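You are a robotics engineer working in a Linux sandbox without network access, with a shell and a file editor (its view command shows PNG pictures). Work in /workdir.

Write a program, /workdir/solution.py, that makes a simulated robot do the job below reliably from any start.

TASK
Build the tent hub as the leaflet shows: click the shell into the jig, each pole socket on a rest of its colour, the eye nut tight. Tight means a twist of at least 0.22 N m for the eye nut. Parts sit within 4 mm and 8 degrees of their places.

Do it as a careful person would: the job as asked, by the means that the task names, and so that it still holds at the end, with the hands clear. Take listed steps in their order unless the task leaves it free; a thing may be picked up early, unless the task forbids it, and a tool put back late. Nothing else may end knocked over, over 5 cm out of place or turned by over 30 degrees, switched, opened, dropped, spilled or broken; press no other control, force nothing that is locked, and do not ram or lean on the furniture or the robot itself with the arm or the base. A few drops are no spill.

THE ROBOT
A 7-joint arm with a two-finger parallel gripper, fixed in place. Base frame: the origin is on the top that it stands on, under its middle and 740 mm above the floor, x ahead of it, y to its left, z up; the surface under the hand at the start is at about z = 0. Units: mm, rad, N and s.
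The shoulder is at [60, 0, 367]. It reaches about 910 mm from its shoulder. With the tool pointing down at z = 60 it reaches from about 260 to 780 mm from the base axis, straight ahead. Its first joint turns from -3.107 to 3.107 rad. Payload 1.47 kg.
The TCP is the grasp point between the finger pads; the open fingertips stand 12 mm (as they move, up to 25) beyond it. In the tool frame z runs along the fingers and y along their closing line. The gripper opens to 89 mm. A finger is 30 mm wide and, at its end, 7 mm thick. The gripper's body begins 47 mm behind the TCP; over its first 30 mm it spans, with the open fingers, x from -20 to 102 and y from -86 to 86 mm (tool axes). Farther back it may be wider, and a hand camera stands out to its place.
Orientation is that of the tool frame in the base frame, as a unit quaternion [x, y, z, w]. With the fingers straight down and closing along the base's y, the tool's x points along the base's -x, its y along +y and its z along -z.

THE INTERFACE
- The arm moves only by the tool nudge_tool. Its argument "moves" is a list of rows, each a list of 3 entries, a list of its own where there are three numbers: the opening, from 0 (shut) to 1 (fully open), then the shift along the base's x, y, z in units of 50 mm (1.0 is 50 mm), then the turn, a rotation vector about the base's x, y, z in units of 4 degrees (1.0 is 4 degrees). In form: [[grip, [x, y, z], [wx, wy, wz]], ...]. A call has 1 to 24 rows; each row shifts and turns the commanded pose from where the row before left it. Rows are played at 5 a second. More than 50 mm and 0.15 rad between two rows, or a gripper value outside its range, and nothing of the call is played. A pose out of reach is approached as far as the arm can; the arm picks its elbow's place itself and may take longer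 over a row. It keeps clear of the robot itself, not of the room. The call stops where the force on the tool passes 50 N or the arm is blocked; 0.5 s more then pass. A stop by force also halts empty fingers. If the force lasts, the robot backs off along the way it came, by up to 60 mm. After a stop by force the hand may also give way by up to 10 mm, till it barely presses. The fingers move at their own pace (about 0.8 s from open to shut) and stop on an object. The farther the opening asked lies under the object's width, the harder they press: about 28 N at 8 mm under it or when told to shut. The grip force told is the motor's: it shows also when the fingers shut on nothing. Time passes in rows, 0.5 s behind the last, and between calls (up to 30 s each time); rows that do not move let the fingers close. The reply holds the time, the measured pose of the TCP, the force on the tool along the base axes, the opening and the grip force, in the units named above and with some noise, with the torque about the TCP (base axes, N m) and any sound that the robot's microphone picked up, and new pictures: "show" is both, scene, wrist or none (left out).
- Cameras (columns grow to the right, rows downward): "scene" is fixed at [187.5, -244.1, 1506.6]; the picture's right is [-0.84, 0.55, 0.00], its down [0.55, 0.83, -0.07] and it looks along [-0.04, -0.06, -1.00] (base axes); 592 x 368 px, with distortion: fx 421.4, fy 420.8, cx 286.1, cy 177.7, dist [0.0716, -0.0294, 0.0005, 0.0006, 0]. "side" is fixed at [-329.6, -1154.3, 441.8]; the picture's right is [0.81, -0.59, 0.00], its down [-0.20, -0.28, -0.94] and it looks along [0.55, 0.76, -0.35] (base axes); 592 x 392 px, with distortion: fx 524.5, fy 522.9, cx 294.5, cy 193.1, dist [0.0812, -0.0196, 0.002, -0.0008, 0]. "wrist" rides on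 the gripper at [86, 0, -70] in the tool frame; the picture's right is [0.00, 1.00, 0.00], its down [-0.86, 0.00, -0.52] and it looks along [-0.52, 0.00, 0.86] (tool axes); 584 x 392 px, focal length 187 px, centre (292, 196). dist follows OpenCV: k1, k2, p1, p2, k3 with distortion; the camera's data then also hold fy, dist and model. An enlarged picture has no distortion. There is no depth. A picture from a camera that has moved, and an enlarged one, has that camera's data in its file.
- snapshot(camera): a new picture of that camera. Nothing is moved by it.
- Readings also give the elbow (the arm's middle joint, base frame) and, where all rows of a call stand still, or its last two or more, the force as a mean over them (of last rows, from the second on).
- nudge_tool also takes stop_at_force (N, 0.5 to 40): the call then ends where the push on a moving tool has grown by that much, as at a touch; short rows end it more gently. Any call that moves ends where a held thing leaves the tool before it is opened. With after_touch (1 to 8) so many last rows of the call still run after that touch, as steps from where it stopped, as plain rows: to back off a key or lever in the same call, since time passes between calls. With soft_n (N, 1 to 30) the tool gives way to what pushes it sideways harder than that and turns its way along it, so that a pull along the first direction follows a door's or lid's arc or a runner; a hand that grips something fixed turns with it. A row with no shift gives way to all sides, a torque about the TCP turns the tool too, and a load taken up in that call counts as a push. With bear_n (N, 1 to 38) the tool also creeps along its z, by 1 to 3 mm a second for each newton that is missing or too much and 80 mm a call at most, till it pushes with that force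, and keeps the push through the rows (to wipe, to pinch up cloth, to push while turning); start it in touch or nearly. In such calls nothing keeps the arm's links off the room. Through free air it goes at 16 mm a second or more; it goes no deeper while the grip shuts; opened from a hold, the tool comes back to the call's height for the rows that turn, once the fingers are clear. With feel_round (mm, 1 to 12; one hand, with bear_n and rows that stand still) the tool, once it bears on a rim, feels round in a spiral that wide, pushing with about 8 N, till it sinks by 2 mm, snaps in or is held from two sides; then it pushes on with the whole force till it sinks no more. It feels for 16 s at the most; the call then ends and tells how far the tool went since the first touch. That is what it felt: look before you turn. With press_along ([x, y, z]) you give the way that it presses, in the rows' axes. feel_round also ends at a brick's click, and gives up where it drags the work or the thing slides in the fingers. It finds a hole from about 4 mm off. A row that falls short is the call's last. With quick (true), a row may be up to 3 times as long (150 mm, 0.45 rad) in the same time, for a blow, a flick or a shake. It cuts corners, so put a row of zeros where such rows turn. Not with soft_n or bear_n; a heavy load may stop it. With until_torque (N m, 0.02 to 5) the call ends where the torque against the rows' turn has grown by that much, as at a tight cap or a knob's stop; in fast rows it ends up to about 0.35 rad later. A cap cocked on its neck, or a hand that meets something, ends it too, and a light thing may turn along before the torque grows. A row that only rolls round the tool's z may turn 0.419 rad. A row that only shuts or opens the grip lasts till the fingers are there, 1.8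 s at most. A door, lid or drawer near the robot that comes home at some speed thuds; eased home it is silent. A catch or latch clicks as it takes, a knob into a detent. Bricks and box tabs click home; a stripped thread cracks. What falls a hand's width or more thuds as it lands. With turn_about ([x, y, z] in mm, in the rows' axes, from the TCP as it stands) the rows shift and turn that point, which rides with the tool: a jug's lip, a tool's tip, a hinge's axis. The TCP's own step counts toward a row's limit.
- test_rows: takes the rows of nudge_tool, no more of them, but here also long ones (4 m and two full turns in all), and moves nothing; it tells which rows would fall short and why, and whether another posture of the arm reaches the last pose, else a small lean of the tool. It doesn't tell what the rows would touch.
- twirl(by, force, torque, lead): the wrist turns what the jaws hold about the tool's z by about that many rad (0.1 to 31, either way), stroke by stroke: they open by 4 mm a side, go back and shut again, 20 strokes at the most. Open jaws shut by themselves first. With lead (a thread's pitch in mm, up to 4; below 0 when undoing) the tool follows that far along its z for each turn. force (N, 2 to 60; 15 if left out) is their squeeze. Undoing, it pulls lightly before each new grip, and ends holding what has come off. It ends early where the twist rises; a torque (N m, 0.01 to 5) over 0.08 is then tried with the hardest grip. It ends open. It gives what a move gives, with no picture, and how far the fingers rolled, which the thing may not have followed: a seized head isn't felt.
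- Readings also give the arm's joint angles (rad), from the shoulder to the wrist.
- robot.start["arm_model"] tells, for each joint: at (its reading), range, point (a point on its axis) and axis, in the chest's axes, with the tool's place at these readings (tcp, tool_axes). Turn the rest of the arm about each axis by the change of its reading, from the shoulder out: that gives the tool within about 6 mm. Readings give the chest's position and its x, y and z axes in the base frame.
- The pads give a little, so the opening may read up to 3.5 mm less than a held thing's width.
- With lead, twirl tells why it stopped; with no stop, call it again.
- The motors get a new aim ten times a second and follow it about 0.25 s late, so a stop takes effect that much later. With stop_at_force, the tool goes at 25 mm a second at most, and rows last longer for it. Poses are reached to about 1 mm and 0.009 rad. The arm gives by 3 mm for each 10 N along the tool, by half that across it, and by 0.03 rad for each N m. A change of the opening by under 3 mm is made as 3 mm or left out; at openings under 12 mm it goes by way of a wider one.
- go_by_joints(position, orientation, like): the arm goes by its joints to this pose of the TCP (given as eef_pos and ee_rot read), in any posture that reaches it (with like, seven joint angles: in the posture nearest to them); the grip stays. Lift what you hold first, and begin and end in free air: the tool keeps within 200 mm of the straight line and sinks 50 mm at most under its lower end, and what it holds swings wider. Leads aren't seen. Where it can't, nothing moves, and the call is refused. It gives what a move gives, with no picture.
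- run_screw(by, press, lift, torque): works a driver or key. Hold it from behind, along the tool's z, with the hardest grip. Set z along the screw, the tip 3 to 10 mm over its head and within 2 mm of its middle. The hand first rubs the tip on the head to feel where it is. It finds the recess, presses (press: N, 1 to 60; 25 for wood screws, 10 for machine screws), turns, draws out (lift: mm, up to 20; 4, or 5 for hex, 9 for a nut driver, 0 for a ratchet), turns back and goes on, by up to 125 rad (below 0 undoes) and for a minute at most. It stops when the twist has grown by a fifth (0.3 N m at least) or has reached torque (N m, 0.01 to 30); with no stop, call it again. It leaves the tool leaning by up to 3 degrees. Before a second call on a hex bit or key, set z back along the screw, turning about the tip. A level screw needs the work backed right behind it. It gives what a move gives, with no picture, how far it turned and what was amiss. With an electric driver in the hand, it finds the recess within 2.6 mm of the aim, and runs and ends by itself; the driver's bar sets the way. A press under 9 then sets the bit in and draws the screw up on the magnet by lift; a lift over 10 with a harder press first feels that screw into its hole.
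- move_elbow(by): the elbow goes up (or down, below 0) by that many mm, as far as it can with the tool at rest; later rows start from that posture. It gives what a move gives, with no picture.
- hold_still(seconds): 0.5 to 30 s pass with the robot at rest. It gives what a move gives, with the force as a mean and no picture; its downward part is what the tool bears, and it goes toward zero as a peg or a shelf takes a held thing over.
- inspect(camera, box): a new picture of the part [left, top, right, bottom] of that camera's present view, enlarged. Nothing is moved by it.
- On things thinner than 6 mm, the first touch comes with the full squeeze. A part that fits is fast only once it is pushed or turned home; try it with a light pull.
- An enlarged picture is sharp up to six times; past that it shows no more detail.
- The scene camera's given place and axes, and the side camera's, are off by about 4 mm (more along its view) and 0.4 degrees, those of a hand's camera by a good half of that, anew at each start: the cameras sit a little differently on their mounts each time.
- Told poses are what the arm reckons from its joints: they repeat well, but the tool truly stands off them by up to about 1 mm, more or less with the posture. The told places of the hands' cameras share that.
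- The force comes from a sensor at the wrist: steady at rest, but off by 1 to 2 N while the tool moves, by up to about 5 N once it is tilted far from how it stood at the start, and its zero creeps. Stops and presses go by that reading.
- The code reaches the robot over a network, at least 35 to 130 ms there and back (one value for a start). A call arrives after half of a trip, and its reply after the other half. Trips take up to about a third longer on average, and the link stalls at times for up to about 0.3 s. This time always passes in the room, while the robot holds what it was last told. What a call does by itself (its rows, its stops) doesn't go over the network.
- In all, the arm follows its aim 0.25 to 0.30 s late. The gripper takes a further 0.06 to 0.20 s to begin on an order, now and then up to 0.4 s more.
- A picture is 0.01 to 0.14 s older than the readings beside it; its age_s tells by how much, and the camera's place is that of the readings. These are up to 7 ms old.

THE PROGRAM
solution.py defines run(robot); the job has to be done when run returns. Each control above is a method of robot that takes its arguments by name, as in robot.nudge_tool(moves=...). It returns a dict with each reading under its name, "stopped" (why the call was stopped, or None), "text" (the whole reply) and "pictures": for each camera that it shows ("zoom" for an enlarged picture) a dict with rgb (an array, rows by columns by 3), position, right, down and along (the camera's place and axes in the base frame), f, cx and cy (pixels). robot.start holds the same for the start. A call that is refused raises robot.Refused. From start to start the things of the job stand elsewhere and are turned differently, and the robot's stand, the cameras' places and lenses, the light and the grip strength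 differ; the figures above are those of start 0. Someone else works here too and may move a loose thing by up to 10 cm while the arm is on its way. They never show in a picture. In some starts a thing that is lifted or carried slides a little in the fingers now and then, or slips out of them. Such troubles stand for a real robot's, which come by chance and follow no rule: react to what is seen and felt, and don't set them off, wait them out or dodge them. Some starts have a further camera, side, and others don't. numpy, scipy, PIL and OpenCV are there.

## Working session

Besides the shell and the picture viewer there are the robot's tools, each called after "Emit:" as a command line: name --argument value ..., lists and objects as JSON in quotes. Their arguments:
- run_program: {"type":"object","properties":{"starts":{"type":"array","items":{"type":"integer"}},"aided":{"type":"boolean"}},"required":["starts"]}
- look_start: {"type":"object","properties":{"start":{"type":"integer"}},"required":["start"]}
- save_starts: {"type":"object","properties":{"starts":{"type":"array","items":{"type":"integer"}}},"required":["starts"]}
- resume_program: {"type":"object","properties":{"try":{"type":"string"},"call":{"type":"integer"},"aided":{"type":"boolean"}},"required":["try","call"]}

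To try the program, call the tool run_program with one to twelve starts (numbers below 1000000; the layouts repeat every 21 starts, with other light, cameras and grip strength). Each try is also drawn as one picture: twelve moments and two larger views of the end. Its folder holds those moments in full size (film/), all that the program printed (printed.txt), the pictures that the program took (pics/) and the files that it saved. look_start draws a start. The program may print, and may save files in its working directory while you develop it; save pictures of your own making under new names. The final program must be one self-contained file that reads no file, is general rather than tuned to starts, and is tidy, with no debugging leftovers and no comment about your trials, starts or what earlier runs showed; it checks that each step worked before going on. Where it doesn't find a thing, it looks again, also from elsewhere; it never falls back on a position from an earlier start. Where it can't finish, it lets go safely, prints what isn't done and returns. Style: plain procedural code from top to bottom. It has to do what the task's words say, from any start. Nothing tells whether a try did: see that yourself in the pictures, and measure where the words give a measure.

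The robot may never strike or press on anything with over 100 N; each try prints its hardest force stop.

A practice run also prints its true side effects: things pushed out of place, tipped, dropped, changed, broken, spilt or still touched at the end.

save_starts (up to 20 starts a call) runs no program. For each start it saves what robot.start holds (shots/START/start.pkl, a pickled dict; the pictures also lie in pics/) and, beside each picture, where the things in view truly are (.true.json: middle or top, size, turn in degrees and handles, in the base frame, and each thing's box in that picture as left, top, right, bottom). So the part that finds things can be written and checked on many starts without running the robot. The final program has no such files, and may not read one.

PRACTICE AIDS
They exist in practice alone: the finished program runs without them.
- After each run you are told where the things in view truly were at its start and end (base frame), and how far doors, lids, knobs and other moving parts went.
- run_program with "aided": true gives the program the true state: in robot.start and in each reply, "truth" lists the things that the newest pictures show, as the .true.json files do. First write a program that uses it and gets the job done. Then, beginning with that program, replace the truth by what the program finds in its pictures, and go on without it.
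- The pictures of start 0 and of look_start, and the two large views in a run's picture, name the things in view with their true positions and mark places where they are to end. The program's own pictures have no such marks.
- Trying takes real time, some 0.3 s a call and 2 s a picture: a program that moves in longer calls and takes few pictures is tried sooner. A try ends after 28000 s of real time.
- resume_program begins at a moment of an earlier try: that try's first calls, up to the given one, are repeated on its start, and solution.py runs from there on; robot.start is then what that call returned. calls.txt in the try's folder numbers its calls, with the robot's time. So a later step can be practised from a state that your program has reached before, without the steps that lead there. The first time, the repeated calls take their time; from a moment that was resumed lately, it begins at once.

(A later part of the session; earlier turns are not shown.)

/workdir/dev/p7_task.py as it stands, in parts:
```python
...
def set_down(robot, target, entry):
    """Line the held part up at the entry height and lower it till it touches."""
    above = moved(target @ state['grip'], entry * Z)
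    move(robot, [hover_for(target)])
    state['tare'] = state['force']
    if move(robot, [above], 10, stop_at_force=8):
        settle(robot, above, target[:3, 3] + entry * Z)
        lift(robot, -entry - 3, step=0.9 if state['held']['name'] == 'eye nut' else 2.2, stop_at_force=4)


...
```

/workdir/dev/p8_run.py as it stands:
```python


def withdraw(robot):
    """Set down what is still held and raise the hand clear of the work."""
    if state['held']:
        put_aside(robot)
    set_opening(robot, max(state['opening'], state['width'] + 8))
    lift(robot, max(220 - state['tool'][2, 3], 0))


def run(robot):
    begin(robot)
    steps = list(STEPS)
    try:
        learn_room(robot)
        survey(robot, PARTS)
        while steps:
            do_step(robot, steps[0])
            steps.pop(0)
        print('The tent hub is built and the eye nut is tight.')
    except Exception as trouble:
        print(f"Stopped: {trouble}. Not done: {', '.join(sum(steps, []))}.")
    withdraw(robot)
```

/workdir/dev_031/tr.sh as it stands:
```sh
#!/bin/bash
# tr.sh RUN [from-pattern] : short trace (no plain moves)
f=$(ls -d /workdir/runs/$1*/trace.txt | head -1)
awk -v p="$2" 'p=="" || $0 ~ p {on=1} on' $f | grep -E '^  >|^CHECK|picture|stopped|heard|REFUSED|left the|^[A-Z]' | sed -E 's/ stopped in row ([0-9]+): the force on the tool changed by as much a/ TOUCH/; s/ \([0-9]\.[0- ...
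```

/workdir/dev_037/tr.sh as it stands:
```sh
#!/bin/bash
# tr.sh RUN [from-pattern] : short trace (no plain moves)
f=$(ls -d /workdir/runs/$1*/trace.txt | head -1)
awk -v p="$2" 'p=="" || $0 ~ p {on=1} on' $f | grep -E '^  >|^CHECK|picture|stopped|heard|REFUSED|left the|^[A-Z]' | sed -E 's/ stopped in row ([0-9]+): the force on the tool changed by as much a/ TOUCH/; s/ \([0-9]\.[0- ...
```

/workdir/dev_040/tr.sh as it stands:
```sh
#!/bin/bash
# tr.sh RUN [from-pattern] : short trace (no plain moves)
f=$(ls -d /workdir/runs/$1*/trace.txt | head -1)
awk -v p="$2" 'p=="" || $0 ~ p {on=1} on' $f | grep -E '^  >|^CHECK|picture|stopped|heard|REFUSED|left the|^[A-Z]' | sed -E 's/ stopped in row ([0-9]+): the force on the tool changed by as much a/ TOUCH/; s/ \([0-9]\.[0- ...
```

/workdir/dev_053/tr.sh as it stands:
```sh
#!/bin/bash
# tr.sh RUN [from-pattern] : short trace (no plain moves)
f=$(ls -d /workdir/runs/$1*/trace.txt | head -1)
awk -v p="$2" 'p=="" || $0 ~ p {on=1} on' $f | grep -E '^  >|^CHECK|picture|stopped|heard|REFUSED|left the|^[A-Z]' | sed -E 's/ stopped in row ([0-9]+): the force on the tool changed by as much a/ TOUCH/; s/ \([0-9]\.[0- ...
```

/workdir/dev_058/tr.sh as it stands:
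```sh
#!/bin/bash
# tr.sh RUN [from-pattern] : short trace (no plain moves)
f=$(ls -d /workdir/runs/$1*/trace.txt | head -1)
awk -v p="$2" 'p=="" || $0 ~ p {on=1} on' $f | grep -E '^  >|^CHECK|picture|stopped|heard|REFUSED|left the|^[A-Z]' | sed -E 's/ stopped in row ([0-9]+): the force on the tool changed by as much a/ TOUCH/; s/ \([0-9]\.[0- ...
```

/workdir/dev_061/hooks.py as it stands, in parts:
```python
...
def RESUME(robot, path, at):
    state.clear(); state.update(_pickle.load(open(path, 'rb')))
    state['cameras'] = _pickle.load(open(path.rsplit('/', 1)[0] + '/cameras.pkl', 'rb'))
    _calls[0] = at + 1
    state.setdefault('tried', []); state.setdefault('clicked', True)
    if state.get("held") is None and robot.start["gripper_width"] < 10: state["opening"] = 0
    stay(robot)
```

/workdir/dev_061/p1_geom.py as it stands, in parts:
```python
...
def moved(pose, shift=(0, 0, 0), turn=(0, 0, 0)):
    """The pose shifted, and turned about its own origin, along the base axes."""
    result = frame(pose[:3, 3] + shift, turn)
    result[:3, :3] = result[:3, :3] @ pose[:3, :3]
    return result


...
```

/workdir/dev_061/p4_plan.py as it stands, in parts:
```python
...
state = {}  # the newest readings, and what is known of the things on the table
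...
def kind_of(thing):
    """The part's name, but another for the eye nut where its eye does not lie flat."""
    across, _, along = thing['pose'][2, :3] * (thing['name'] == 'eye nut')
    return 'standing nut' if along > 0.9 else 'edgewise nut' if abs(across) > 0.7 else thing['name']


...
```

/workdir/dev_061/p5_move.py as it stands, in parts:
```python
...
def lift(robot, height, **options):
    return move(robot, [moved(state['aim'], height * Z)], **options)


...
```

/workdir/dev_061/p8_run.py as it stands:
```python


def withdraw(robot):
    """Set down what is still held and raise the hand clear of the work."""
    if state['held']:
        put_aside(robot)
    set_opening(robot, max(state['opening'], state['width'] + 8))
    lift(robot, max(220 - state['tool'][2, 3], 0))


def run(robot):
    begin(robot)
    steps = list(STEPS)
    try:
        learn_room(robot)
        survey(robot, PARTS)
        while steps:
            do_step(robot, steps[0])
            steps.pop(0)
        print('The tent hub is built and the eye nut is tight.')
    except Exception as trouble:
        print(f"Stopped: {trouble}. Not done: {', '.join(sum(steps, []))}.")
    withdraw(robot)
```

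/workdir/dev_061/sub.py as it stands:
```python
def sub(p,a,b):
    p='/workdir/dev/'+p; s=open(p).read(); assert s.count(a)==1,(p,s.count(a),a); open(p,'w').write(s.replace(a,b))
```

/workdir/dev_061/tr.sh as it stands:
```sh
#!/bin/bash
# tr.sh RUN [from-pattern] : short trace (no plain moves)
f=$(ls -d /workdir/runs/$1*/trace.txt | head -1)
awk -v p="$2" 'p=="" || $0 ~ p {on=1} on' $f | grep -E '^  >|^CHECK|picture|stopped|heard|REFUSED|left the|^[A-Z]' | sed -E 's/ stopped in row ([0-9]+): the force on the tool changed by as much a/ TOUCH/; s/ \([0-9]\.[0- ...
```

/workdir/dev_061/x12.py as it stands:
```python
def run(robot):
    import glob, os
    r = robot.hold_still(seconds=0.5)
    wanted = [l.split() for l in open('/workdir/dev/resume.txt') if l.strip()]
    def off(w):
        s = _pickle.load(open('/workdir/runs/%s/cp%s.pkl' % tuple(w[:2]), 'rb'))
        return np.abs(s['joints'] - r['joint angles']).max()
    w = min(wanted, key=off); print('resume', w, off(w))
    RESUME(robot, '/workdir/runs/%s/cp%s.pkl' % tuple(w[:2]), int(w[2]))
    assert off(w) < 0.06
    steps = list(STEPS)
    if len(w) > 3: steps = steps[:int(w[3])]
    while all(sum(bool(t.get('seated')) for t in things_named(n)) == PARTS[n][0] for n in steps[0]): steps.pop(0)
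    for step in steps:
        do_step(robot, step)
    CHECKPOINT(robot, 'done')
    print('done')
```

```bash
cd /workdir; sed -n '/^CHECKPOINT handle shell/,/^CHECKPOINT handle buffer/p' runs/063_start151/trace.txt | cut -c1-170 | head -80
```

```text
CHECKPOINT handle shell call 26
  > plan_pick shell seat cost 1.7 [398.1  22.1  58.2] tilt 0.0 yaw 1.7 op 25.8 (0.6s)
27 go_by   t92 [397.4  22.  115.7] F [0.0, 0.6, 0.0] T 0.02 w 88.9 0.1 [-0.03  0.06  0.09  2.72 -0.01  0.37  0.04]  
28 nudge 1  t94 [397.4  22.7 115.9] F [0.1, 0.2, 0.3] T 0.01 w 25.2 0.2   mean force: [-0.05, 0.31, 0.15]
29 picture 16 wrist zoom 2.2
  > refit shell q 0.55 [398.4  23.3  -0. ] tilt 0.1 yaw 51.8 moved [ 0.4  1.2 -0. ] (1.0s)
  > refit buffer ring q 0.74 [457.4 135.4  -0.1] tilt 0.3 yaw -1.9 moved [ 0.   1.3 -0. ] (0.0s)
  > plan_pick shell seat cost 0.2 [398.5  23.3  58.2] tilt 0.0 yaw 1.8 op 25.8 (0.6s)
30 nudge 1  t97 [397.7  24.1 115.9] F [-0.1, 0.5, 0.1] T 0.01 w 25.2 0.0   
31 nudge 4 {'stop_at_force': 6} t99 [398.   23.4  77.8] F [0.0, 0.5, 0.3] T 0.0 w 25.2 0.0   
32 nudge 8 {'stop_at_force': 4} t101 [398.1  23.5  58.3] F [-0.3, 0.3, 0.1] T 0.01 w 25.2 0.1   
33 nudge 1  t102 [398.1  23.5  58.3] F [-0.2, 0.4, 0.4] T 0.01 w 14.0 28.5   mean force: [-0.2, 0.48, 0.4]
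34 nudge 4  t104 [397.9  23.5  93.6] F [-0.3, 0.4, -1.0] T 0.0 w 14.0 27.5   
  > pick shell seat True (2.5s)
35 go_by   t106 [ 466.3 -241.9  120.4] F [0.1, 0.7, -1.0] T 0.01 w 14.0 27.6 [-0.54  0.37  0.    2.24  0.    0.53  0.07]  
36 picture 17 wrist zoom 2.5
  > examine_held shell True [-0.5  0.  59.9] change [-0.1 -0.   1.4] turn [-0.   0.1 -0. ] q [0.41 0.56 0.39 0.43] (1.0s)
37 nudge 1  t108 [ 465.9 -241.2  121.8] F [-0.2, 0.7, -0.9] T 0.01 w 14.0 28.0   
38 nudge 5 {'stop_at_force': 8} t110 [ 466.8 -242.8  100.4] F [0.4, 0.4, 0.8] T 0.0 w 0.0 20.7  stopped in row 5: the force on the tool changed by as much a 
  > set_down left 36.4 part [ 467.6 -243.2   40.6] tilt 0.4 yaw 14.9 target [ 467.  -241.5    4.2] tilt 0.0 yaw 14.7 (0.0s)
39 nudge 3  t112 [ 466.  -240.2  122.3] F [-0.2, 0.5, 0.2] T 0.0 w 0.0 20.3   
40 nudge 1  t112 [ 465.9 -240.1  122.1] F [-0.1, 0.2, 0.3] T 0.0 w 0.0 20.7   mean force: [-0.12, 0.44, 0.14]
41 go_by   t116 [ 465.8 -239.2  220.3] F [-0.2, 0.2, 0.1] T 0.0 w 0.0 20.3 [-0.56  0.15  0.03  2.19 -0.    0.8  -1.74]  
42 nudge 1  t117 [ 465.1 -239.5  220.1] F [0.1, 0.3, 0.1] T 0.01 w 88.9 0.1   mean force: [0.01, 0.26, 0.08]
43 picture 18 wrist zoom 2.0
44 go_by   t120 [ 465.  -239.3  219.7] F [-0.1, 0.2, 0.2] T 0.01 w 88.9 0.1 [-0.42  0.15 -0.11  2.2   0.02  0.8  -0.02]  
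45 nudge 1  t121 [ 465.1 -239.2  219.8] F [0.0, 0.1, 0.1] T 0.01 w 88.9 0.2   mean force: [0.01, 0.21, 0.19]
46 picture 19 wrist zoom 2.0
47 go_by   t124 [ 465.1 -239.5  219.7] F [0.0, 0.1, 0.1] T 0.0 w 88.9 0.0 [-0.49  0.15 -0.05  2.19  0.    0.8   1.74]  
48 nudge 1  t125 [ 465.2 -239.2  219.9] F [-0.1, 0.4, 0.1] T 0.01 w 88.9 0.0   mean force: [-0.09, 0.29, -0.02]
49 picture 20 wrist zoom 2.0
  > refit blue socket q 0.51 [ 733.3 -253.7    9. ] tilt 90.0 yaw -130.2 moved [-0.3 -1.7 -0. ] (0.0s)
  > refit blue socket q 0.52 [ 666.2 -201.3    9.1] tilt 89.5 yaw 70.3 moved [ 0.3  0.1 -0. ] (0.0s)
  > refit red socket q 0.48 [ 571.4 -328.5    9. ] tilt 89.9 yaw -117.4 moved [ 0.3 -1.  -0. ] (0.0s)
  > refit red socket q 0.59 [ 571.2 -329.     9. ] tilt 89.9 yaw -117.5 moved [ 0.1 -1.5 -0. ] (0.0s)
  > refit washer q 0.65 [557.9 -60.   -0.1] tilt 0.2 yaw 0.1 moved [ 0.5 -0.3 -0. ] (0.0s)
  > refit eye nut q 0.33 [ 332.4 -171.8   14.9] tilt 76.1 yaw 39.9 moved [ 0.3  0.1 -0. ] (0.0s)
  > refit eye nut q 0.33 [ 334.1 -173.3   14.9] tilt 76.1 yaw 44.2 moved [ 2.  -1.4  0. ] (0.0s)
  > refit eye nut q 0.36 [ 331.8 -171.2   14.9] tilt 76.1 yaw 38.3 moved [-0.3  0.7  0. ] (0.0s)
  > locate shell mark 0.14 [ 469.2 -243.     8.5] tilt 6.7 yaw -174.0 (36.7s)
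  > plan_pick shell seat cost 1.8 [ 464.4 -242.1   66.6] tilt 0.3 yaw -14.1 op 25.8 (0.6s)
CHECKPOINT handle shell call 49
  > plan_pick shell seat cost 1.8 [ 464.4 -242.1   66.6] tilt 0.3 yaw -14.1 op 25.8 (0.6s)
50 go_by   t159 [ 463.6 -241.6  124.4] F [-0.1, 0.3, 0.3] T 0.0 w 88.9 0.0 [-0.57  0.35  0.03  2.24 -0.01  0.55 -0.29]  
51 nudge 1  t160 [ 463.6 -241.8  124.2] F [0.0, 0.3, 0.3] T 0.01 w 25.9 0.1   mean force: [-0.14, 0.33, 0.17]
52 picture 21 wrist zoom 2.2
  > refit shell q 0.52 [ 469.3 -242.8    8.5] tilt 6.7 yaw -174.0 moved [0.1 0.2 0. ] (0.9s)
  > plan_pick shell seat cost 0.3 [ 464.5 -241.9   66.6] tilt 0.3 yaw -14.1 op 25.8 (0.6s)
53 nudge 1  t163 [ 463.6 -241.8  124.2] F [-0.3, 0.3, 0.3] T 0.0 w 25.9 0.0   
54 nudge 4 {'stop_at_force': 6} t165 [ 464.1 -241.3   86.8] F [-0.1, 0.4, 0.2] T 0.01 w 25.9 0.0   
55 nudge 9 {'stop_at_force': 4} t167 [ 463.6 -241.4   66.7] F [-0.2, 0.5, 0.4] T 0.0 w 25.9 0.1   
56 nudge 1  t169 [ 463.7 -241.2   66.5] F [-0.2, 0.2, 0.0] T 0.0 w 14.0 27.6   mean force: [-0.13, 0.32, 0.15]
57 nudge 4  t170 [ 463.4 -241.3  101. ] F [-0.2, 0.3, -1.2] T -0.01 w 14.0 27.6   
  > pick shell seat True (2.5s)
58 go_by   t172 [ 467.4 -241.   120.1] F [-0.1, 0.2, -1.0] T 0.0 w 14.0 27.9 [-0.47  0.42 -0.05  2.12 -0.04  0.71 -0.38]  
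59 picture 22 wrist zoom 2.5
  > examine_held shell True [ 5.1  0.  58. ] change [ 0. -0. -0.] turn [ 0.  -0.1  0. ] q [0.34 0.43 0.38 0.39] (1.1s)
60 nudge 1  t174 [ 467.5 -241.   120.1] F [-0.1, 0.3, -1.1] T 0.0 w 14.0 27.9   
61 nudge 5 {'stop_at_force': 8} t176 [ 468.2 -241.3   79.4] F [0.0, 0.2, -1.1] T 0.01 w 14.0 27.7   
62 nudge 10 {'stop_at_force': 4} t178 [ 468.5 -241.3   69.3] F [-0.3, 0.8, 0.4] T 0.0 w 14.0 27.5  stopped in row 7: the force on the tool changed by as much a 
  > set_down left 7.0 part [ 467.6 -241.5   11.2] tilt 0.0 yaw -165.5 target [ 467.  -241.5    4.2] tilt 0.0 yaw -165.3 (0.0s)
63 nudge 2 {'bear_n': 8, 'feel_round': 3, 'press_along': array([ 0,  0, -1])} t195 [ 469.3 -241.4   69.2] F [-6.0, 2.1, 9.3] T 0.11 w 14.0 27.5   mean force: [-1.81, 2.93
64 nudge 1  t196 [ 469.  -240.5   69.6] F [-1.1, -0.7, -1.5] T 0.0 w 14.0 27.9   
65 nudge 6  t198 [ 467.9 -239.8  120.3] F [-0.2, 0.3, -1.1] T 0.0 w 14.0 27.9   
66 go_by   t200 [ 467.6 -241.4  120.7] F [-0.2, 0.5, -1.0] T 0.01 w 14.0 27.5 [-0.46  0.42 -0.06  2.13 -0.04  0.7  -0.39]  
67 picture 23 wrist zoom 2.4
  > examine_held shell True [ 5.9 -0.  64.1] change [ 0.8 -0.   6. ] turn [-0.  -0.1 -0.1] q [0.35 0.57 0.45 0.38] (1.0s)
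68 nudge 1  t202 [ 467.5 -241.3  126.2] F [0.0, 0.1, -0.9] T 0.0 w 14.0 27.8   
69 nudge 5 {'stop_at_force': 8} t204 [ 467.6 -241.5   85.7] F [0.1, 0.2, -0.7] T 0.01 w 14.0 27.8   
70 nudge 10 {'stop_at_force': 4} t206 [ 468.3 -241.1   72.6] F [0.2, 0.3, -0.9] T 0.0 w 14.0 27.8  stopped in row 9: the force on the tool changed by as much a 
  > set_down left 4.2 part [ 467.6 -241.5    8.4] tilt 0.2 yaw -165.2 target [ 467.  -241.5    4.2] tilt 0.0 yaw -165.3 (0.0s)
71 nudge 1  t207 [ 468.4 -241.    70.8] F [0.0, 0.2, -1.0] T 0.0 w 14.0 28.0   
72 nudge 1  t208 [ 468.3 -241.    69.5] F [0.3, 0.2, -0.9] T 0.0 w 14.0 27.9   
73 nudge 1  t209 [ 468.7 -241.2   69.3] F [-0.2, 0.2, 1.9] T 0.01 w 14.0 27.6   
74 nudge 1  t210 [ 468.7 -241.4   69.2] F [-1.3, 1.2, 5.3] T -0.01 w 14.0 28.4   
75 nudge 1  t211 [ 468.7 -241.3   69.2] F [-0.2, 0.4, 6.1] T -0.01 w 14.0 27.7   
76 nudge 1  t212 [ 468.7 -241.3   69.1] F [-1.8, 1.4, 10.9] T -0.02 w 14.0 28.1   
77 nudge 1  t212 [ 468.8 -241.3   69.1] F [-2.8, 2.4, 13.3] T -0.03 w 14.0 27.9   
78 nudge 1  t213 [ 468.8 -241.3   69. ] F [-3.8, 2.0, 17.1] T -0.04 w 14.0 27.8   
79 nudge 1  t214 [ 468.7 -241.2   69. ] F [-2.1, 1.7, 18.2] T -0.04 w 14.0 27.9   
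```

```bash
cd /workdir; for r in 063_start142 063_start152; do echo == $r; grep -n "heard" runs/$r/trace.txt | cut -c1-220;  grep -B7 -A3 "heard: pop" runs/$r/trace.txt | cut -c1-180; tail -32 runs/$r/trace.txt | cut -c1-130; done
```

```text
== 063_start142
113:77 nudge 1  t182 [ 524.5 -114.    63.5] F [-4.3, 0.5, 23.2] T 0.03 w 14.0 27.9   heard: snap
461:305 nudge 24 {'stop_at_force': 4} t552 [ 524.2 -112.5  115.4] F [-1.3, 1.5, 0.7] T 0.01 w 7.9 27.7  stopped in row 13: the force on the tool changed by as much  heard: pop
610:453 nudge 1  t845 [ 522.8 -110.6  106.9] F [-1.6, 0.4, 21.6] T 0.12 w 7.9 27.5   heard: snap
300 nudge 4  t540 [ 433.  -322.5   81. ] F [-0.2, -0.6, -0.9] T 0.0 w 7.9 27.5   
  > pick eye nut seat True (1.1s)
301 go_by   t546 [ 525.2 -113.4  165. ] F [-0.4, -0.3, -1.0] T -0.01 w 7.9 28.3 [-0.3   0.28  0.06  2.2  -0.03  0.66 -2.57]  
302 picture 63 wrist zoom 3.5
  > examine_held eye nut True [ 0.4  0.2 45.5] change [-0.   0.2 -0. ] turn [ 0. -0. -0.] q [0.45 0.58 0.58 0.49] (0.1s)
303 nudge 1  t547 [ 525.2 -113.4  164.8] F [-0.3, -0.3, -1.0] T -0.01 w 7.9 27.5   
304 nudge 4 {'stop_at_force': 8} t549 [ 524.5 -113.6  125.2] F [-0.4, -0.1, -0.2] T 0.0 w 7.9 28.3   
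305 nudge 24 {'stop_at_force': 4} t552 [ 524.2 -112.5  115.4] F [-1.3, 1.5, 0.7] T 0.01 w 7.9 27.7  stopped in row 13: the force on the tool changed by as much  heard: pop
  > set_down left 8.3 part [ 523.8 -111.1   69.7] tilt 0.2 yaw -45.0 target [ 524.  -112.2   61.4] tilt 0.0 yaw -45.0 (0.0s)
306 nudge 1  t553 [ 524.3 -112.6  115.5] F [-2.9, 2.6, 3.2] T 0.01 w 7.9 28.0   
307 nudge 6 {'until_torque': 0.15} t555 [ 523.9 -112.8  115.3] F [-0.2, 0.6, -0.3] T 0.05 w 7.9 28.0   
428 nudge 1  t825 [ 522.  -112.   108.2] F [0.5, 0.4, 1.4] T 0.0 w 7.9 27.8   
429 nudge 1  t826 [ 521.5 -112.   108.4] F [1.7, -0.2, 0.3] T 0.01 w 7.9 28.3   
430 nudge 1  t827 [ 522.3 -111.7  108.1] F [0.6, 0.3, 2.7] T 0.07 w 7.9 27.4   
431 nudge 1  t828 [ 522.2 -111.6  108.1] F [0.2, 0.2, 1.3] T 0.04 w 7.9 28.4   
432 nudge 1  t829 [ 522.3 -111.7  108.2] F [-0.2, 1.6, 1.1] T 0.06 w 7.9 28.2   
433 nudge 1  t829 [ 522.1 -111.3  108.2] F [-0.3, 1.5, 0.8] T 0.13 w 7.9 27.5   
434 nudge 1  t830 [ 522.2 -111.4  108.2] F [-0.6, 0.7, 2.8] T 0.12 w 7.9 27.8   
435 nudge 1  t831 [ 521.9 -111.3  108.2] F [1.9, 0.6, 0.5] T 0.16 w 7.9 27.5   
436 nudge 1  t832 [ 522.1 -111.2  108.1] F [0.0, 0.9, 3.0] T 0.15 w 7.9 27.9   
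437 nudge 1  t832 [ 522.1 -111.2  108.1] F [0.8, 0.1, 0.7] T 0.17 w 7.9 27.6   
438 nudge 1  t833 [ 522.2 -111.3  108.2] F [0.3, 0.1, 0.5] T 0.19 w 7.9 28.2   
439 nudge 1  t834 [ 522.4 -111.3  108.2] F [-0.5, 0.2, 2.9] T 0.23 w 7.9 28.6   
440 nudge 1  t835 [ 522.5 -111.2  108.2] F [0.2, -0.2, 0.8] T 0.22 w 7.9 28.1   
441 nudge 1  t836 [ 522.5 -111.1  108.2] F [0.0, -0.4, 0.3] T 0.24 w 7.9 27.9   
442 nudge 1  t837 [ 522.5 -111.1  108.2] F [1.7, -0.5, 2.4] T 0.27 w 7.9 28.2   
443 nudge 1  t838 [ 522.5 -111.   108.2] F [1.5, -1.0, 0.6] T 0.32 w 7.9 27.7   
444 nudge 1  t838 [ 522.6 -111.1  108.1] F [-0.9, 0.6, 3.7] T 0.31 w 7.9 27.8   
445 nudge 1  t839 [ 522.7 -111.1  108.1] F [0.0, -0.6, 1.0] T 0.37 w 7.9 27.6   
446 nudge 1  t840 [ 522.8 -110.9  107.9] F [-2.5, 1.9, 6.1] T 0.24 w 7.9 27.7   
447 nudge 1  t841 [ 522.7 -110.9  107.9] F [-1.4, 1.1, 7.2] T 0.22 w 7.9 27.8   
448 nudge 1  t842 [ 522.8 -110.9  107.9] F [-3.2, 1.8, 12.0] T 0.19 w 7.9 28.1   
449 nudge 1  t842 [ 522.8 -110.8  107.8] F [-3.6, 0.8, 13.7] T 0.18 w 7.9 28.2   
450 nudge 1  t843 [ 522.7 -110.8  107.8] F [-4.0, 1.4, 17.4] T 0.16 w 7.9 27.3   
451 nudge 1  t844 [ 522.6 -110.7  107.7] F [-2.8, 0.7, 18.3] T 0.15 w 7.9 28.0   
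452 nudge 1  t845 [ 522.6 -110.7  107.7] F [-3.5, 0.9, 20.6] T 0.14 w 7.9 27.6   
453 nudge 1  t845 [ 522.8 -110.6  106.9] F [-1.6, 0.4, 21.6] T 0.12 w 7.9 27.5   heard: snap
454 nudge 1  t846 [ 522.8 -110.6  106.9] F [0.5, -0.1, 1.0] T 0.02 w 7.9 27.7   
455 nudge 1  t848 [ 522.6 -110.7  106.6] F [-0.3, -0.4, 0.4] T -0.01 w 51.8 0.0   mean force: [-0.16, -0.4, 0.55]
  > tighten end [ 522.4 -109.5   62.7] (0.4s)
456 nudge 5  t850 [ 523.8 -110.1  164.7] F [-0.2, -0.4, 0.0] T 0.0 w 51.8 0.1   
457 nudge 1  t851 [ 523.9 -110.1  164.7] F [-0.3, -0.5, 0.1] T -0.01 w 88.9 0.0   mean force: [-0.28, -0.45, 0.1]
458 nudge 2  t852 [ 523.1 -109.6  220.4] F [-0.4, -0.6, -0.2] T -0.01 w 88.9 0.0   
== 063_start152
86:58 nudge 1  t132 [ 242.  -171.1   64.9] F [-1.5, 0.5, 11.7] T -0.06 w 14.1 27.8   heard: snap
385:255 nudge 2 {'bear_n': 8, 'feel_round': 3, 'press_along': array([ 0,  0, -1])} t463 [ 240.1 -171.    79.5] F [-0.1, 0.1, 0.2] T 0.02 w 30.0 27.8  stopped in row 2: it sank and bears again, or is held from t mean forc
583:435 nudge 1  t820 [ 240.5 -169.5  104. ] F [-1.4, 2.7, 19.3] T 0.11 w 8.0 27.9   heard: snap
250 go_by   t451 [ 241.4 -169.4  137.9] F [0.1, 0.1, -0.7] T 0.02 w 30.0 27.9 [-0.76 -0.33  0.01  3.03  0.    0.44  0.56]  
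251 picture 60 wrist zoom 5.5
  > examine_held washer True [-0.4  0.  26.7] change [-0.1  0.  -0.1] turn [-0. -0. -0.] q [0.27 0.66 0.63 0.66] (0.1s)
252 nudge 1  t452 [ 241.7 -169.8  137.9] F [0.1, 0.0, -0.5] T 0.01 w 30.0 28.2   
253 nudge 4 {'stop_at_force': 8} t454 [ 241.5 -169.8  104.4] F [0.0, 0.1, -0.4] T 0.01 w 30.0 27.6   
254 nudge 13 {'stop_at_force': 4} t456 [ 241.3 -170.1   96.1] F [-0.3, 0.0, -0.1] T 0.01 w 30.0 27.5  stopped in row 6: the force on the tool changed by as much a 
  > set_down left 16.0 part [ 241.7 -170.7   69.7] tilt 0.2 yaw 14.9 target [ 242.  -170.8   53.7] tilt 0.0 yaw 15.2 (0.0s)
255 nudge 2 {'bear_n': 8, 'feel_round': 3, 'press_along': array([ 0,  0, -1])} t463 [ 240.1 -171.    79.5] F [-0.1, 0.1, 0.2] T 0.02 w 30.0 27.8  stopped in row 2: it sank and bear
256 nudge 1  t464 [ 239.9 -170.9   79.5] F [0.1, 0.1, -0.6] T 0.01 w 30.0 28.1   
257 nudge 1  t465 [ 239.9 -170.9   79.4] F [0.1, 0.2, -0.3] T 0.03 w 38.0 0.1   mean force: [0.05, 0.17, -0.28]
258 nudge 5  t467 [ 239.8 -170.   137.9] F [0.1, 0.2, -0.4] T 0.02 w 38.0 0.0   
410 nudge 2  t787 [ 239.5 -169.6  107. ] F [-0.1, 0.0, -0.6] T 0.02 w 12.9 0.1   
411 nudge 1  t789 [ 239.5 -169.7  106.9] F [-0.1, 0.0, -0.6] T 0.01 w 51.7 0.0   mean force: [-0.04, -0.06, -0.57]
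412 nudge 24  t794 [ 239.9 -168.9  108.5] F [-0.1, 0.0, -0.6] T 0.01 w 51.7 0.1   
413 nudge 1  t795 [ 239.9 -168.8  108.4] F [0.0, 0.0, -0.5] T 0.01 w 51.7 0.1   
414 nudge 1  t796 [ 239.9 -168.7  108.3] F [0.0, 0.0, -0.6] T 0.01 w 12.9 0.0   mean force: [-0.09, -0.05, -0.57]
415 nudge 11 {'until_torque': 0.1} t799 [ 240.1 -169.2  108.5] F [0.5, -1.6, -0.5] T 0.03 w 13.3 0.9   
416 nudge 11 {'until_torque': 0.1} t802 [ 240.2 -169.9  107.5] F [-0.4, 0.1, -0.2] T 0.04 w 13.3 1.1   
417 nudge 11 {'until_torque': 0.1} t805 [ 240.3 -169.6  107.4] F [-0.4, -0.1, -0.5] T 0.1 w 14.1 2.5   
418 nudge 11 {'until_torque': 0.1} t806 [ 240.4 -169.4  107.3] F [-0.3, 0.1, -0.4] T 0.13 w 9.9 4.3  stopped in row 5: the torque 
419 nudge 2  t807 [ 240.2 -169.3  107.4] F [-0.2, 0.0, -0.7] T 0.01 w 13.3 0.4  stopped in row 2: the held thing left the tool; th
420 nudge 1  t808 [ 240.2 -169.4  107.4] F [-0.3, -0.5, -0.7] T 0.01 w 8.0 28.0   mean force: [-0.28, -0.06, 0.43]
421 nudge 1  t809 [ 240.4 -169.6  107. ] F [-2.8, 1.5, 15.1] T 0.1 w 8.0 27.6   
422 nudge 1  t810 [ 239.8 -169.4  107.3] F [0.7, -1.4, -0.2] T 0.04 w 8.0 27.9   
423 nudge 1  t810 [ 239.8 -169.3  107.3] F [0.4, 0.0, 0.2] T 0.03 w 8.0 27.9   
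424 nudge 1  t811 [ 240.1 -169.4  107.4] F [1.9, 0.9, -0.4] T 0.04 w 8.0 28.0   
425 nudge 1  t812 [ 240.3 -169.4  107.3] F [-0.7, 0.6, 3.8] T 0.22 w 8.0 28.1   
426 nudge 1  t813 [ 240.3 -169.4  107.3] F [-0.2, 0.0, 0.6] T 0.29 w 8.0 27.9   
427 nudge 1  t814 [ 240.3 -169.4  107.3] F [0.1, -0.4, -0.6] T 0.24 w 8.0 28.1   
428 nudge 1  t814 [ 240.4 -169.4  107.3] F [-1.2, 1.2, 3.6] T 0.32 w 8.0 27.9   
429 nudge 1  t815 [ 240.3 -169.4  107.3] F [2.1, -0.2, -0.4] T 0.36 w 8.0 28.1   
430 nudge 1  t816 [ 240.4 -169.5  107.2] F [-0.9, 1.8, 7.0] T 0.25 w 8.0 27.6   
431 nudge 1  t817 [ 240.4 -169.4  107.2] F [-1.2, 0.1, 9.0] T 0.24 w 8.0 27.7   
432 nudge 1  t818 [ 240.6 -169.4  107.1] F [-3.1, 1.5, 16.2] T 0.2 w 8.0 27.6   
433 nudge 1  t818 [ 240.7 -169.5  107.1] F [-3.1, 2.3, 19.1] T 0.16 w 8.0 28.1   
434 nudge 1  t819 [ 240.7 -169.6  107. ] F [-3.3, 3.0, 22.7] T 0.17 w 8.0 27.8   
435 nudge 1  t820 [ 240.5 -169.5  104. ] F [-1.4, 2.7, 19.3] T 0.11 w 8.0 27.9   heard: snap
436 nudge 1  t821 [ 240.5 -169.5  104. ] F [1.2, 0.1, -0.3] T 0.0 w 8.0 28.0   
437 nudge 1  t822 [ 240.3 -169.4  103.9] F [0.0, -0.1, -0.5] T 0.0 w 52.1 0.1   mean force: [0.18, -0.02, -0.44]
  > tighten end [ 241.1 -170.4   62.5] (0.3s)
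438 nudge 5  t824 [ 240.4 -168.9  161.9] F [-0.2, -0.2, -0.7] T 0.01 w 52.1 0.0   
439 nudge 1  t825 [ 240.5 -169.   161.8] F [-0.1, 0.0, -0.7] T 0.01 w 88.9 0.0   mean force: [-0.16, -0.06, -0.69]
440 nudge 2  t826 [ 240.5 -169.4  219.7] F [-0.1, 0.3, -0.5] T 0.0 w 88.9 0.1   
```

```bash
cd /workdir; for d in runs/04[7-9]* runs/05* runs/06*; do [ -f $d/trace.txt ] || continue; awk -v d=$(basename $d) '/^CHECKPOINT/ {cp=$3" "$4} /heard: .*pop/ {print d, cp, "|", substr($0,1,135)}' $d/trace.txt; done; ls -d runs/04[7-9]* runs/05* runs/06* | wc -l; echo; for d in runs/04[7-9]* runs/05* runs/06*; do [ -f $d/trace.txt ] || continue; awk '/^CHECKPOINT/ {cp=$3} /feel_round/ {print cp}' $d/trace.txt; done | sort | uniq -c
```

```text
047_start78 eye nut | 391 nudge 6 {'until_torque': 0.15} t767 [ 290.3 -250.1  117.4] F [-2.8, 3.5, 11.3] T -0.01 w 8.0 28.1   heard: pop
053_start107 eye nut | 294 nudge 24 {'stop_at_force': 4} t526 [452.  -41.1 119. ] F [-1.7, 2.0, 0.5] T -0.01 w 8.0 27.6  stopped in row 12: the force on the t
063_start142 eye nut | 305 nudge 24 {'stop_at_force': 4} t552 [ 524.2 -112.5  115.4] F [-1.3, 1.5, 0.7] T 0.01 w 7.9 27.7  stopped in row 13: the force on the
063_start152 washer call | 255 nudge 2 {'bear_n': 8, 'feel_round': 3, 'press_along': array([ 0,  0, -1])} t463 [ 240.1 -171.    79.5] F [-0.1, 0.1, 0.2] T 0.02 w 
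94

     29 buffer
      6 cover
      4 shell
     22 washer
```

```bash
cd /workdir; grep CHECKPOINT runs/063_start142/trace.txt | tail -3; grep -c "" runs/063_start142/calls.txt; cat > dev/x30.py <<'E'
def run(robot):
    RESUME(robot, '/workdir/runs/063_start142/cp291.pkl', 291)
    for step in (0.4, 0.6, 0.9):
        for f in (1, 1.5, 2, 2.5, 3):
            out = []
            for k in range(3):
                ok = lift(robot, -20 * step, step=step, stop_at_force=f)
                out.append(ok)
                lift(robot, 125 - state['aim'][2, 3])
            print(step, f, out)
E
grep -B3 -A3 "CHECKPOINT" runs/063_start142/trace.txt | tail -8 | cut -c1-150
```

```text
CHECKPOINT handle washer call 242
CHECKPOINT handle eye nut call 266
CHECKPOINT handle eye nut call 288
458
--
287 nudge 1  t522 [ 418.2 -311.7   34.6] F [0.0, -0.4, 0.2] T 0.03 w 46.1 0.1   mean force: [0.02, -0.43, 0.26]
288 nudge 5  t523 [ 417.8 -312.1   92.5] F [-0.3, -0.6, 0.2] T 0.06 w 46.1 0.0   
  > plan_pick eye nut seat cost 1.5 [ 433.3 -320.3   46.1] tilt 0.0 yaw -120.2 op 20 (0.3s)
CHECKPOINT handle eye nut call 288
  > plan_pick eye nut seat cost 1.5 [ 433.3 -320.3   46.1] tilt 0.0 yaw -120.2 op 20 (0.2s)
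289 nudge 1  t525 [ 418.1 -312.3  107.2] F [-0.3, -0.3, 0.0] T 0.05 w 20.2 0.1   
290 go_by   t527 [ 451.5 -347.   107.7] F [0.0, -0.3, 0.0] T 0.02 w 20.2 0.1 [-0.76  0.49  0.02  2.43 -0.06 -0.29  0.58]  
```

```bash
cd /workdir/dev; cat > x30.py <<'E'
def run(robot):
    RESUME(robot, '/workdir/runs/063_start142/cp288.pkl', 288)
    lift(robot, 40)
    top = state['aim'][2, 3]
    for step in (0.4, 0.6, 0.9):
        for f in (1, 1.5, 2, 2.5, 3):
            out = []
            for k in range(4):
                out.append(lift(robot, -20 * step, step=step, stop_at_force=f))
                lift(robot, top - state['aim'][2, 3])
            print(step, f, out)
E
cat build.sh; ./build.sh x30.py hooks.py
```

```text
#!/bin/bash
# build.sh [extra files...] : core parts + extras
cd /workdir/dev; cat p1_geom.py p2_shapes.py p3_vision.py p4_plan.py p5_move.py p6_find.py p7_task.py "$@" > ../solution.py; python3 -c "import ast;ast.parse(open('/workdir/solution.py').read())"
```

Emit:
resume_program --try "063_start142" --call 288

```text
start 142: the program ran to its end; ended at 845 s after 122 calls; force stops 0; side effects: none; picture: runs/064_start142/film.png
truly, at the start (base frame, mm): buffer ring middle [626.0, -297.0, 9.0], turned -95.0 degrees; blue pole socket middle [261.0, -71.0, 9.0], turned 115.0 degrees; blue pole socket middle [386.0, 11.0, 17.0], turned 45.0 degrees; blue pole socket middle [482.0, 90.0, 9.0], turned -117.0 degrees; blue pole socket middle [330.0, 68.0, 17.0], turned 45.0 degrees; red pole socket middle [336.0, -226.0, 9.0], turned -107.0 degrees; red pole socket middle [409.0, 170.0, 9.0], turned -126.0 degrees; hub cover middle [798.0, -217.0, 9.0], turned 37.0 degrees; thick washer middle [754.0, -413.0, 4.0], turned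 44.0 degrees; hub shell middle [433.0, -321.0, 33.0], turned -69.0 degrees; eye nut middle [657.0, -367.0, 9.0], turned 146.0 degrees
truly, at the end (base frame, mm): buffer ring middle [523.0, -113.0, 26.0], turned -79.0 degrees; blue pole socket middle [573.0, -163.0, 26.0], turned -45.0 degrees; blue pole socket middle [590.0, -96.0, 26.0], turned 15.0 degrees; blue pole socket middle [475.0, -65.0, 26.0], turned 135.0 degrees; blue pole socket middle [541.0, -47.0, 26.0], turned 75.0 degrees; red pole socket middle [506.0, -180.0, 26.0], turned -105.0 degrees; red pole socket middle [456.0, -132.0, 26.0], turned -165.0 degrees; hub cover middle [523.0, -114.0, 45.0], turned 35.0 degrees; thick washer middle [524.0, -114.0, 58.0], turned 58.0 degrees; hub shell middle [523.0, -113.0, 38.0], turned -45.0 degrees; eye nut middle [433.0, -322.0, 26.0], turned 59.0 degrees; socket rest middle [318.0, 85.0, 9.0], turned -45.0 degrees
0.4 1 [True, True, True, True]
0.4 1.5 [True, True, True, True]
0.4 2 [True, True, True, True]
0.4 2.5 [True, True, True, True]
0.4 3 [True, True, True, True]
0.6 1 [True, True, True, True]
0.6 1.5 [True, True, True, True]
0.6 2 [True, True, True, True]
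0.6 2.5 [True, True, True, True]
0.6 3 [True, True, True, True]
0.9 1 [True, True, False, True]
0.9 1.5 [True, True, True, True]
0.9 2 [True, True, True, True]
0.9 2.5 [True, True, True, True]
0.9 3 [True, True, True, True]
```

```bash
cd /workdir/dev; python3 - <<'E'
from sub import sub
sub('p7_task.py', '''    """Line the held part up at the entry height and lower it till it touches."""
    above = moved(target @ state['grip'], entry * Z)
''', '''    """Line the held part up at the entry height and lower it till it touches: the nut very gently,
    as its cone can lever the shell out of the jig."""
    above = moved(target @ state['grip'], entry * Z)
    step, touch = (0.6, 2) if kind_of(state['held']) == 'standing nut' else (2.2, 4)
''')
sub('p7_task.py', '''step=0.9 if state['held']['name'] == 'eye nut' else 2.2, stop_at_force=4)''', '''step=step, stop_at_force=touch)''')
E
grep -n "def kind_of" -A12 p4_plan.py; grep -n "^GRIPS" -A6 p4_plan.py
```

```text
206:def kind_of(thing):
207-    """The part's name, but another for the eye nut where its eye does not lie flat."""
208-    across, _, along = thing['pose'][2, :3] * (thing['name'] == 'eye nut')
209-    return 'standing nut' if along > 0.9 else 'edgewise nut' if abs(across) > 0.7 else thing['name']
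210-
211-
212-def grip_at(point, closing, pitch, width, opening, below):
213-    """The tool's pose with the pads' lowest corner so far below the point, and a cost for how little
214-    of the pads bears on the part."""
215-    down = unit(np.cross(closing, np.cross(-Z, closing)))
216-    along = np.cos(pitch) * down + np.sin(pitch) * np.cross(closing, down)
217-    side = np.cross(closing, along)
218-    below -= (opening / 2 + 7) * abs(closing[2])
199:GRIPS = {'shell': (13.8, 42, 9), 'buffer ring': (36, 13, 4.5), 'cover': (38, 12, 6), 'washer': (29.8, 5.5, 4),
200-         'red socket': (17.8, 9, 7), 'blue socket': (17.8, 9, 7), 'eye nut': (38.8, 32, 5.8),
201-         'edgewise nut': (8, 32, 14), 'standing nut': (8, 32, 11)}
202-# How high the lower faces of the parts round the shell's post lie over the jig's underside.
203-STACK = {'shell': 4.2, 'buffer ring': 18.2, 'cover': 36.2, 'washer': 53.7, 'eye nut': 61.4}
204-
205-
```

```bash
cd /workdir/dev; python3 - <<'E'
from sub import sub
sub('p7_task.py', '''if kind_of(state['held']) == 'standing nut' else (2.2, 4)''', '''if state['held']['name'] == 'eye nut' else (2.2, 4)''')
E
echo "063_start142 288 288" > resume.txt; ./build.sh x12.py hooks.py
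```

```text
(no output)
```

Emit:
resume_program --try "063_start142" --call 288

```text
start 142: the program ran to its end; ended at 854 s after 158 calls; force stops 0; side effects: none; picture: runs/065_start142/film.png
truly, at the start (base frame, mm): buffer ring middle [626.0, -297.0, 9.0], turned -95.0 degrees; blue pole socket middle [261.0, -71.0, 9.0], turned 115.0 degrees; blue pole socket middle [386.0, 11.0, 17.0], turned 45.0 degrees; blue pole socket middle [482.0, 90.0, 9.0], turned -117.0 degrees; blue pole socket middle [330.0, 68.0, 17.0], turned 45.0 degrees; red pole socket middle [336.0, -226.0, 9.0], turned -107.0 degrees; red pole socket middle [409.0, 170.0, 9.0], turned -126.0 degrees; hub cover middle [798.0, -217.0, 9.0], turned 37.0 degrees; thick washer middle [754.0, -413.0, 4.0], turned 44.0 degrees; hub shell middle [433.0, -321.0, 33.0], turned -69.0 degrees; eye nut middle [657.0, -367.0, 9.0], turned 146.0 degrees
truly, at the end (base frame, mm): blue pole socket middle [572.0, -163.0, 26.0], turned -45.0 degrees; blue pole socket middle [590.0, -96.0, 26.0], turned 15.0 degrees; blue pole socket middle [475.0, -65.0, 26.0], turned 135.0 degrees; blue pole socket middle [541.0, -47.0, 26.0], turned 75.0 degrees; red pole socket middle [506.0, -180.0, 26.0], turned -105.0 degrees; red pole socket middle [456.0, -132.0, 26.0], turned -165.0 degrees; hub cover middle [523.0, -114.0, 45.0], turned 35.0 degrees; thick washer middle [524.0, -114.0, 58.0], turned 57.0 degrees; hub shell middle [523.0, -113.0, 38.0], turned -45.0 degrees; eye nut middle [523.0, -113.0, 88.0], turned -178.0 degrees; leaflet middle [710.0, 123.0, 133.0], turned -50.0 degrees; socket rest middle [318.0, 85.0, 9.0], turned -45.0 degrees
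resume ['063_start142', '288', '288'] 0.002000000000000224
done
```

```bash
cd /workdir; grep -n "heard" runs/065_start142/trace.txt | cut -c1-200;  grep -B3 -A16 "set_down" runs/065_start142/trace.txt | cut -c1-150; tail -5 runs/065_start142/trace.txt | cut -c1-150; W=150 dev/tr.sh 063_start145 | sed -n '/CHECKPOINT handle buffer/,/CHECKPOINT handle red/p' | grep -v refit
```

```text
305 nudge 1  t549 [ 524.8 -113.1  165.5] F [0.1, -0.2, -0.7] T 0.0 w 7.9 27.9   
306 nudge 4 {'stop_at_force': 8} t551 [ 524.6 -113.5  125.4] F [-0.4, -0.2, -0.6] T 0.0 w 7.9 28.1   
307 nudge 24 {'stop_at_force': 2} t555 [ 525.  -113.4  117.1] F [-0.7, -0.4, 0.4] T 0.0 w 7.9 28.3  stopped in row 16: the force on the tool changed b
  > set_down left 9.6 part [ 524.4 -112.    71. ] tilt 0.1 yaw -45.0 target [ 524.  -112.2   61.4] tilt 0.0 yaw -45.0 (0.0s)
308 nudge 1  t556 [ 525.  -113.4  117.1] F [-1.5, -0.2, 2.6] T 0.01 w 7.9 27.5   
309 nudge 6 {'until_torque': 0.15} t557 [ 524.2 -114.   117.1] F [-0.7, -0.4, 3.3] T 0.01 w 7.9 27.9   
310 nudge 6 {'until_torque': 0.15} t559 [ 523.4 -114.2  117.1] F [-0.5, -0.1, 0.3] T 0.0 w 7.9 28.5   
311 nudge 6 {'until_torque': 0.15} t561 [ 524.2 -112.4  115.6] F [1.7, 1.4, -3.2] T 0.03 w 7.9 28.3   
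312 nudge 6 {'until_torque': 0.15} t563 [ 524.1 -112.7  115.3] F [-0.8, 0.5, -0.1] T 0.0 w 7.9 27.6   
313 nudge 6 {'until_torque': 0.15} t564 [ 523.6 -112.8  114.8] F [-3.7, -0.6, 1.1] T 0.03 w 7.9 28.2   
314 nudge 6 {'until_torque': 0.15} t566 [ 523.2 -112.8  114.5] F [-4.0, 0.0, 0.5] T 0.03 w 7.9 28.3   
315 nudge 1  t567 [ 523.2 -112.8  114.5] F [-1.9, 0.0, -0.1] T -0.01 w 7.9 28.1   
316 nudge 1  t568 [ 523.1 -112.7  114.5] F [-0.3, -0.5, -2.8] T -0.03 w 7.9 28.0   
317 nudge 1  t568 [ 523.1 -112.8  114.6] F [-0.5, -0.4, -3.1] T -0.02 w 7.9 27.8   
318 nudge 1  t569 [ 523.1 -112.7  114.6] F [0.5, -0.8, -6.0] T -0.01 w 7.9 27.6   
319 nudge 1  t570 [ 523.1 -112.8  114.5] F [-1.8, 0.0, -0.8] T -0.01 w 7.9 28.1   
320 nudge 1  t572 [ 522.6 -113.2  114.8] F [-0.9, 0.0, 0.3] T 0.0 w 51.5 0.0   mean force: [-0.93, -0.12, 0.05]
321 nudge 24  t577 [ 522.5 -113.1  115.7] F [-0.4, -0.3, -0.1] T 0.0 w 51.5 0.0   
322 nudge 1  t578 [ 522.5 -112.9  115.5] F [-0.3, -1.1, 0.1] T -0.01 w 51.5 0.0   
323 nudge 1  t579 [ 522.5 -113.   115.5] F [-0.3, -1.0, 0.0] T 0.0 w 13.0 0.1   mean force: [-0.3, -0.97, 0.09]
444 nudge 1  t851 [ 521.5 -112.4  108.2] F [0.0, 2.1, 1.3] T 0.33 w 7.9 27.3   
445 nudge 1  t852 [ 521.6 -113.2  107.6] F [-0.3, -0.7, 0.0] T 0.0 w 52.6 0.0   mean force: [-0.24, -0.13, 0.28]
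  > tighten end [ 521.1 -112.1   62.4] (0.5s)
446 nudge 5  t854 [ 521.  -113.4  166. ] F [-0.3, -0.7, -0.1] T -0.01 w 52.6 0.0   
CHECKPOINT done call 446
CHECKPOINT handle buffer ring call 63
  > plan_pick buffer ring seat cost 3.6 [ 277.2 -205.4   32.9] tilt 0.0 yaw -89.7 op 48
  > plan_pick buffer ring seat cost 2.1 [ 278.9 -208.3   32.9] tilt 0.0 yaw -90.6 op 48
  > pick buffer ring seat True
73 go_by   t145 [383.9 -71.3 117.3] F [-0.5, -1.1, 0.1] T -0.01 w 31.8 0.0 [-0.35  0.04  0.13  2.75 -0.06  0.35  0.74] the held thing left the tool; t
  > locate buffer ring mark -0.07 [468.  -27.   29.7] tilt 89.5 yaw 151.4
[p29] [p30] [p31]   > locate buffer ring mark -0.00 [467.1 -27.4  29.1] tilt 89.5 yaw 151.6
  > plan_pick buffer ring seat cost inf False op None
  > plan_pick buffer ring shift cost inf False op None
CHECKPOINT handle buffer ring call 92
  > plan_pick buffer ring shift cost inf False op None
  > plan_push buffer ring ('[442.5  12.9  45.5] tilt 0.0 yaw -58.6', array([455.,  -8.,  46.]), array([478., -46.,  46.]))
99 nudge 18 {'stop_at_force': 8} t200 [454.1  -5.8  45.7] F [-2.0, 0.9, 0.7] T -0.01 w 0.0 22.3  TOUCH 
  > plan_pick buffer ring seat cost inf False op None
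  > plan_pick buffer ring shift cost inf False op None
CHECKPOINT handle buffer ring call 101
  > locate buffer ring mark -0.09 [457.7 -19.4  29.7] tilt 89.8 yaw -56.6
[p37] [p38] [p39]   > locate buffer ring mark -0.00 [457.4 -19.7  29.4] tilt 89.8 yaw -56.2
  > plan_pick buffer ring seat cost inf False op None
  > plan_pick buffer ring shift cost inf False op None
CHECKPOINT handle buffer ring call 122
  > plan_pick buffer ring shift cost inf False op None
  > plan_push buffer ring ('[471.6 -62.   39. ] tilt 0.0 yaw 19.0', array([464., -39.,  39.]), array([449.,   3.,  39.]))
  > plan_pick buffer ring seat cost inf False op None
  > plan_pick buffer ring shift cost inf False op None
CHECKPOINT handle buffer ring call 131
  > locate buffer ring mark -0.08 [443.   32.7  29. ] tilt 89.6 yaw -72.5
[p45] [p46] [p47]   > locate buffer ring mark 0.00 [447.6  17.   28.9] tilt 89.8 yaw 107.5
  > plan_pick buffer ring seat cost inf False op None
  > plan_pick buffer ring shift cost inf False op None
CHECKPOINT handle buffer ring call 152
  > plan_pick buffer ring shift cost inf False op None
  > plan_push buffer ring ('[442.6  -5.6  38.5] tilt 0.0 yaw -12.3', array([446.,   8.,  38.]), array([455.,  52.,  38.]))
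  > plan_pick buffer ring seat cost inf False op None
  > plan_pick buffer ring shift cost inf False op None
CHECKPOINT handle buffer ring call 161
  > locate buffer ring mark 0.08 [446.8  92.7   0.6] tilt 2.1 yaw 34.2
  > plan_pick buffer ring seat cost 5.6 [446.1  93.3  34.5] tilt 1.5 yaw 74.3 op 48
CHECKPOINT handle buffer ring call 173
  > plan_pick buffer ring seat cost 5.6 [446.1  93.3  34.5] tilt 1.5 yaw 74.3 op 48
  > plan_pick buffer ring seat cost 4.1 [445.8  92.9  34.5] tilt 1.5 yaw 75.3 op 48
  > pick buffer ring seat True
[p54]   > examine_held buffer ring True [-0.4 -0.1 35.2] change [-0.1 -0.1 -0.1] turn [ 0.   0.1 -0. ] q [0.29 0.7  0.7  0.62]
  > set_down left -2.5 part [382.3 -42.5  24.1] tilt 0.1 yaw 15.0 target [382.2 -42.4  26.7] tilt 0.0 yaw 14.8
[p55]   > in_place buffer ring True q 0.76 off [-0.2 -0.   0. ] turn [-0.2  0.1  0. ]
[p56]   > in_place buffer ring True q 0.73 off [-0.3 -0.4  0. ] turn [ 0.1  0.4 -0. ]
  > plan_pick red socket seat cost 11.7 [193.3 -80.3  34.5] tilt 36.2 yaw -87.2 op 24.3
  > plan_pick red socket seat cost 3.2 [523.3  24.5  27.3] tilt 0.0 yaw -79.9 op 29.8
CHECKPOINT handle red socket call 197
```

```bash
cd /workdir/dev; ./build.sh p8_run.py hooks.py
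```

```text
(no output)
```

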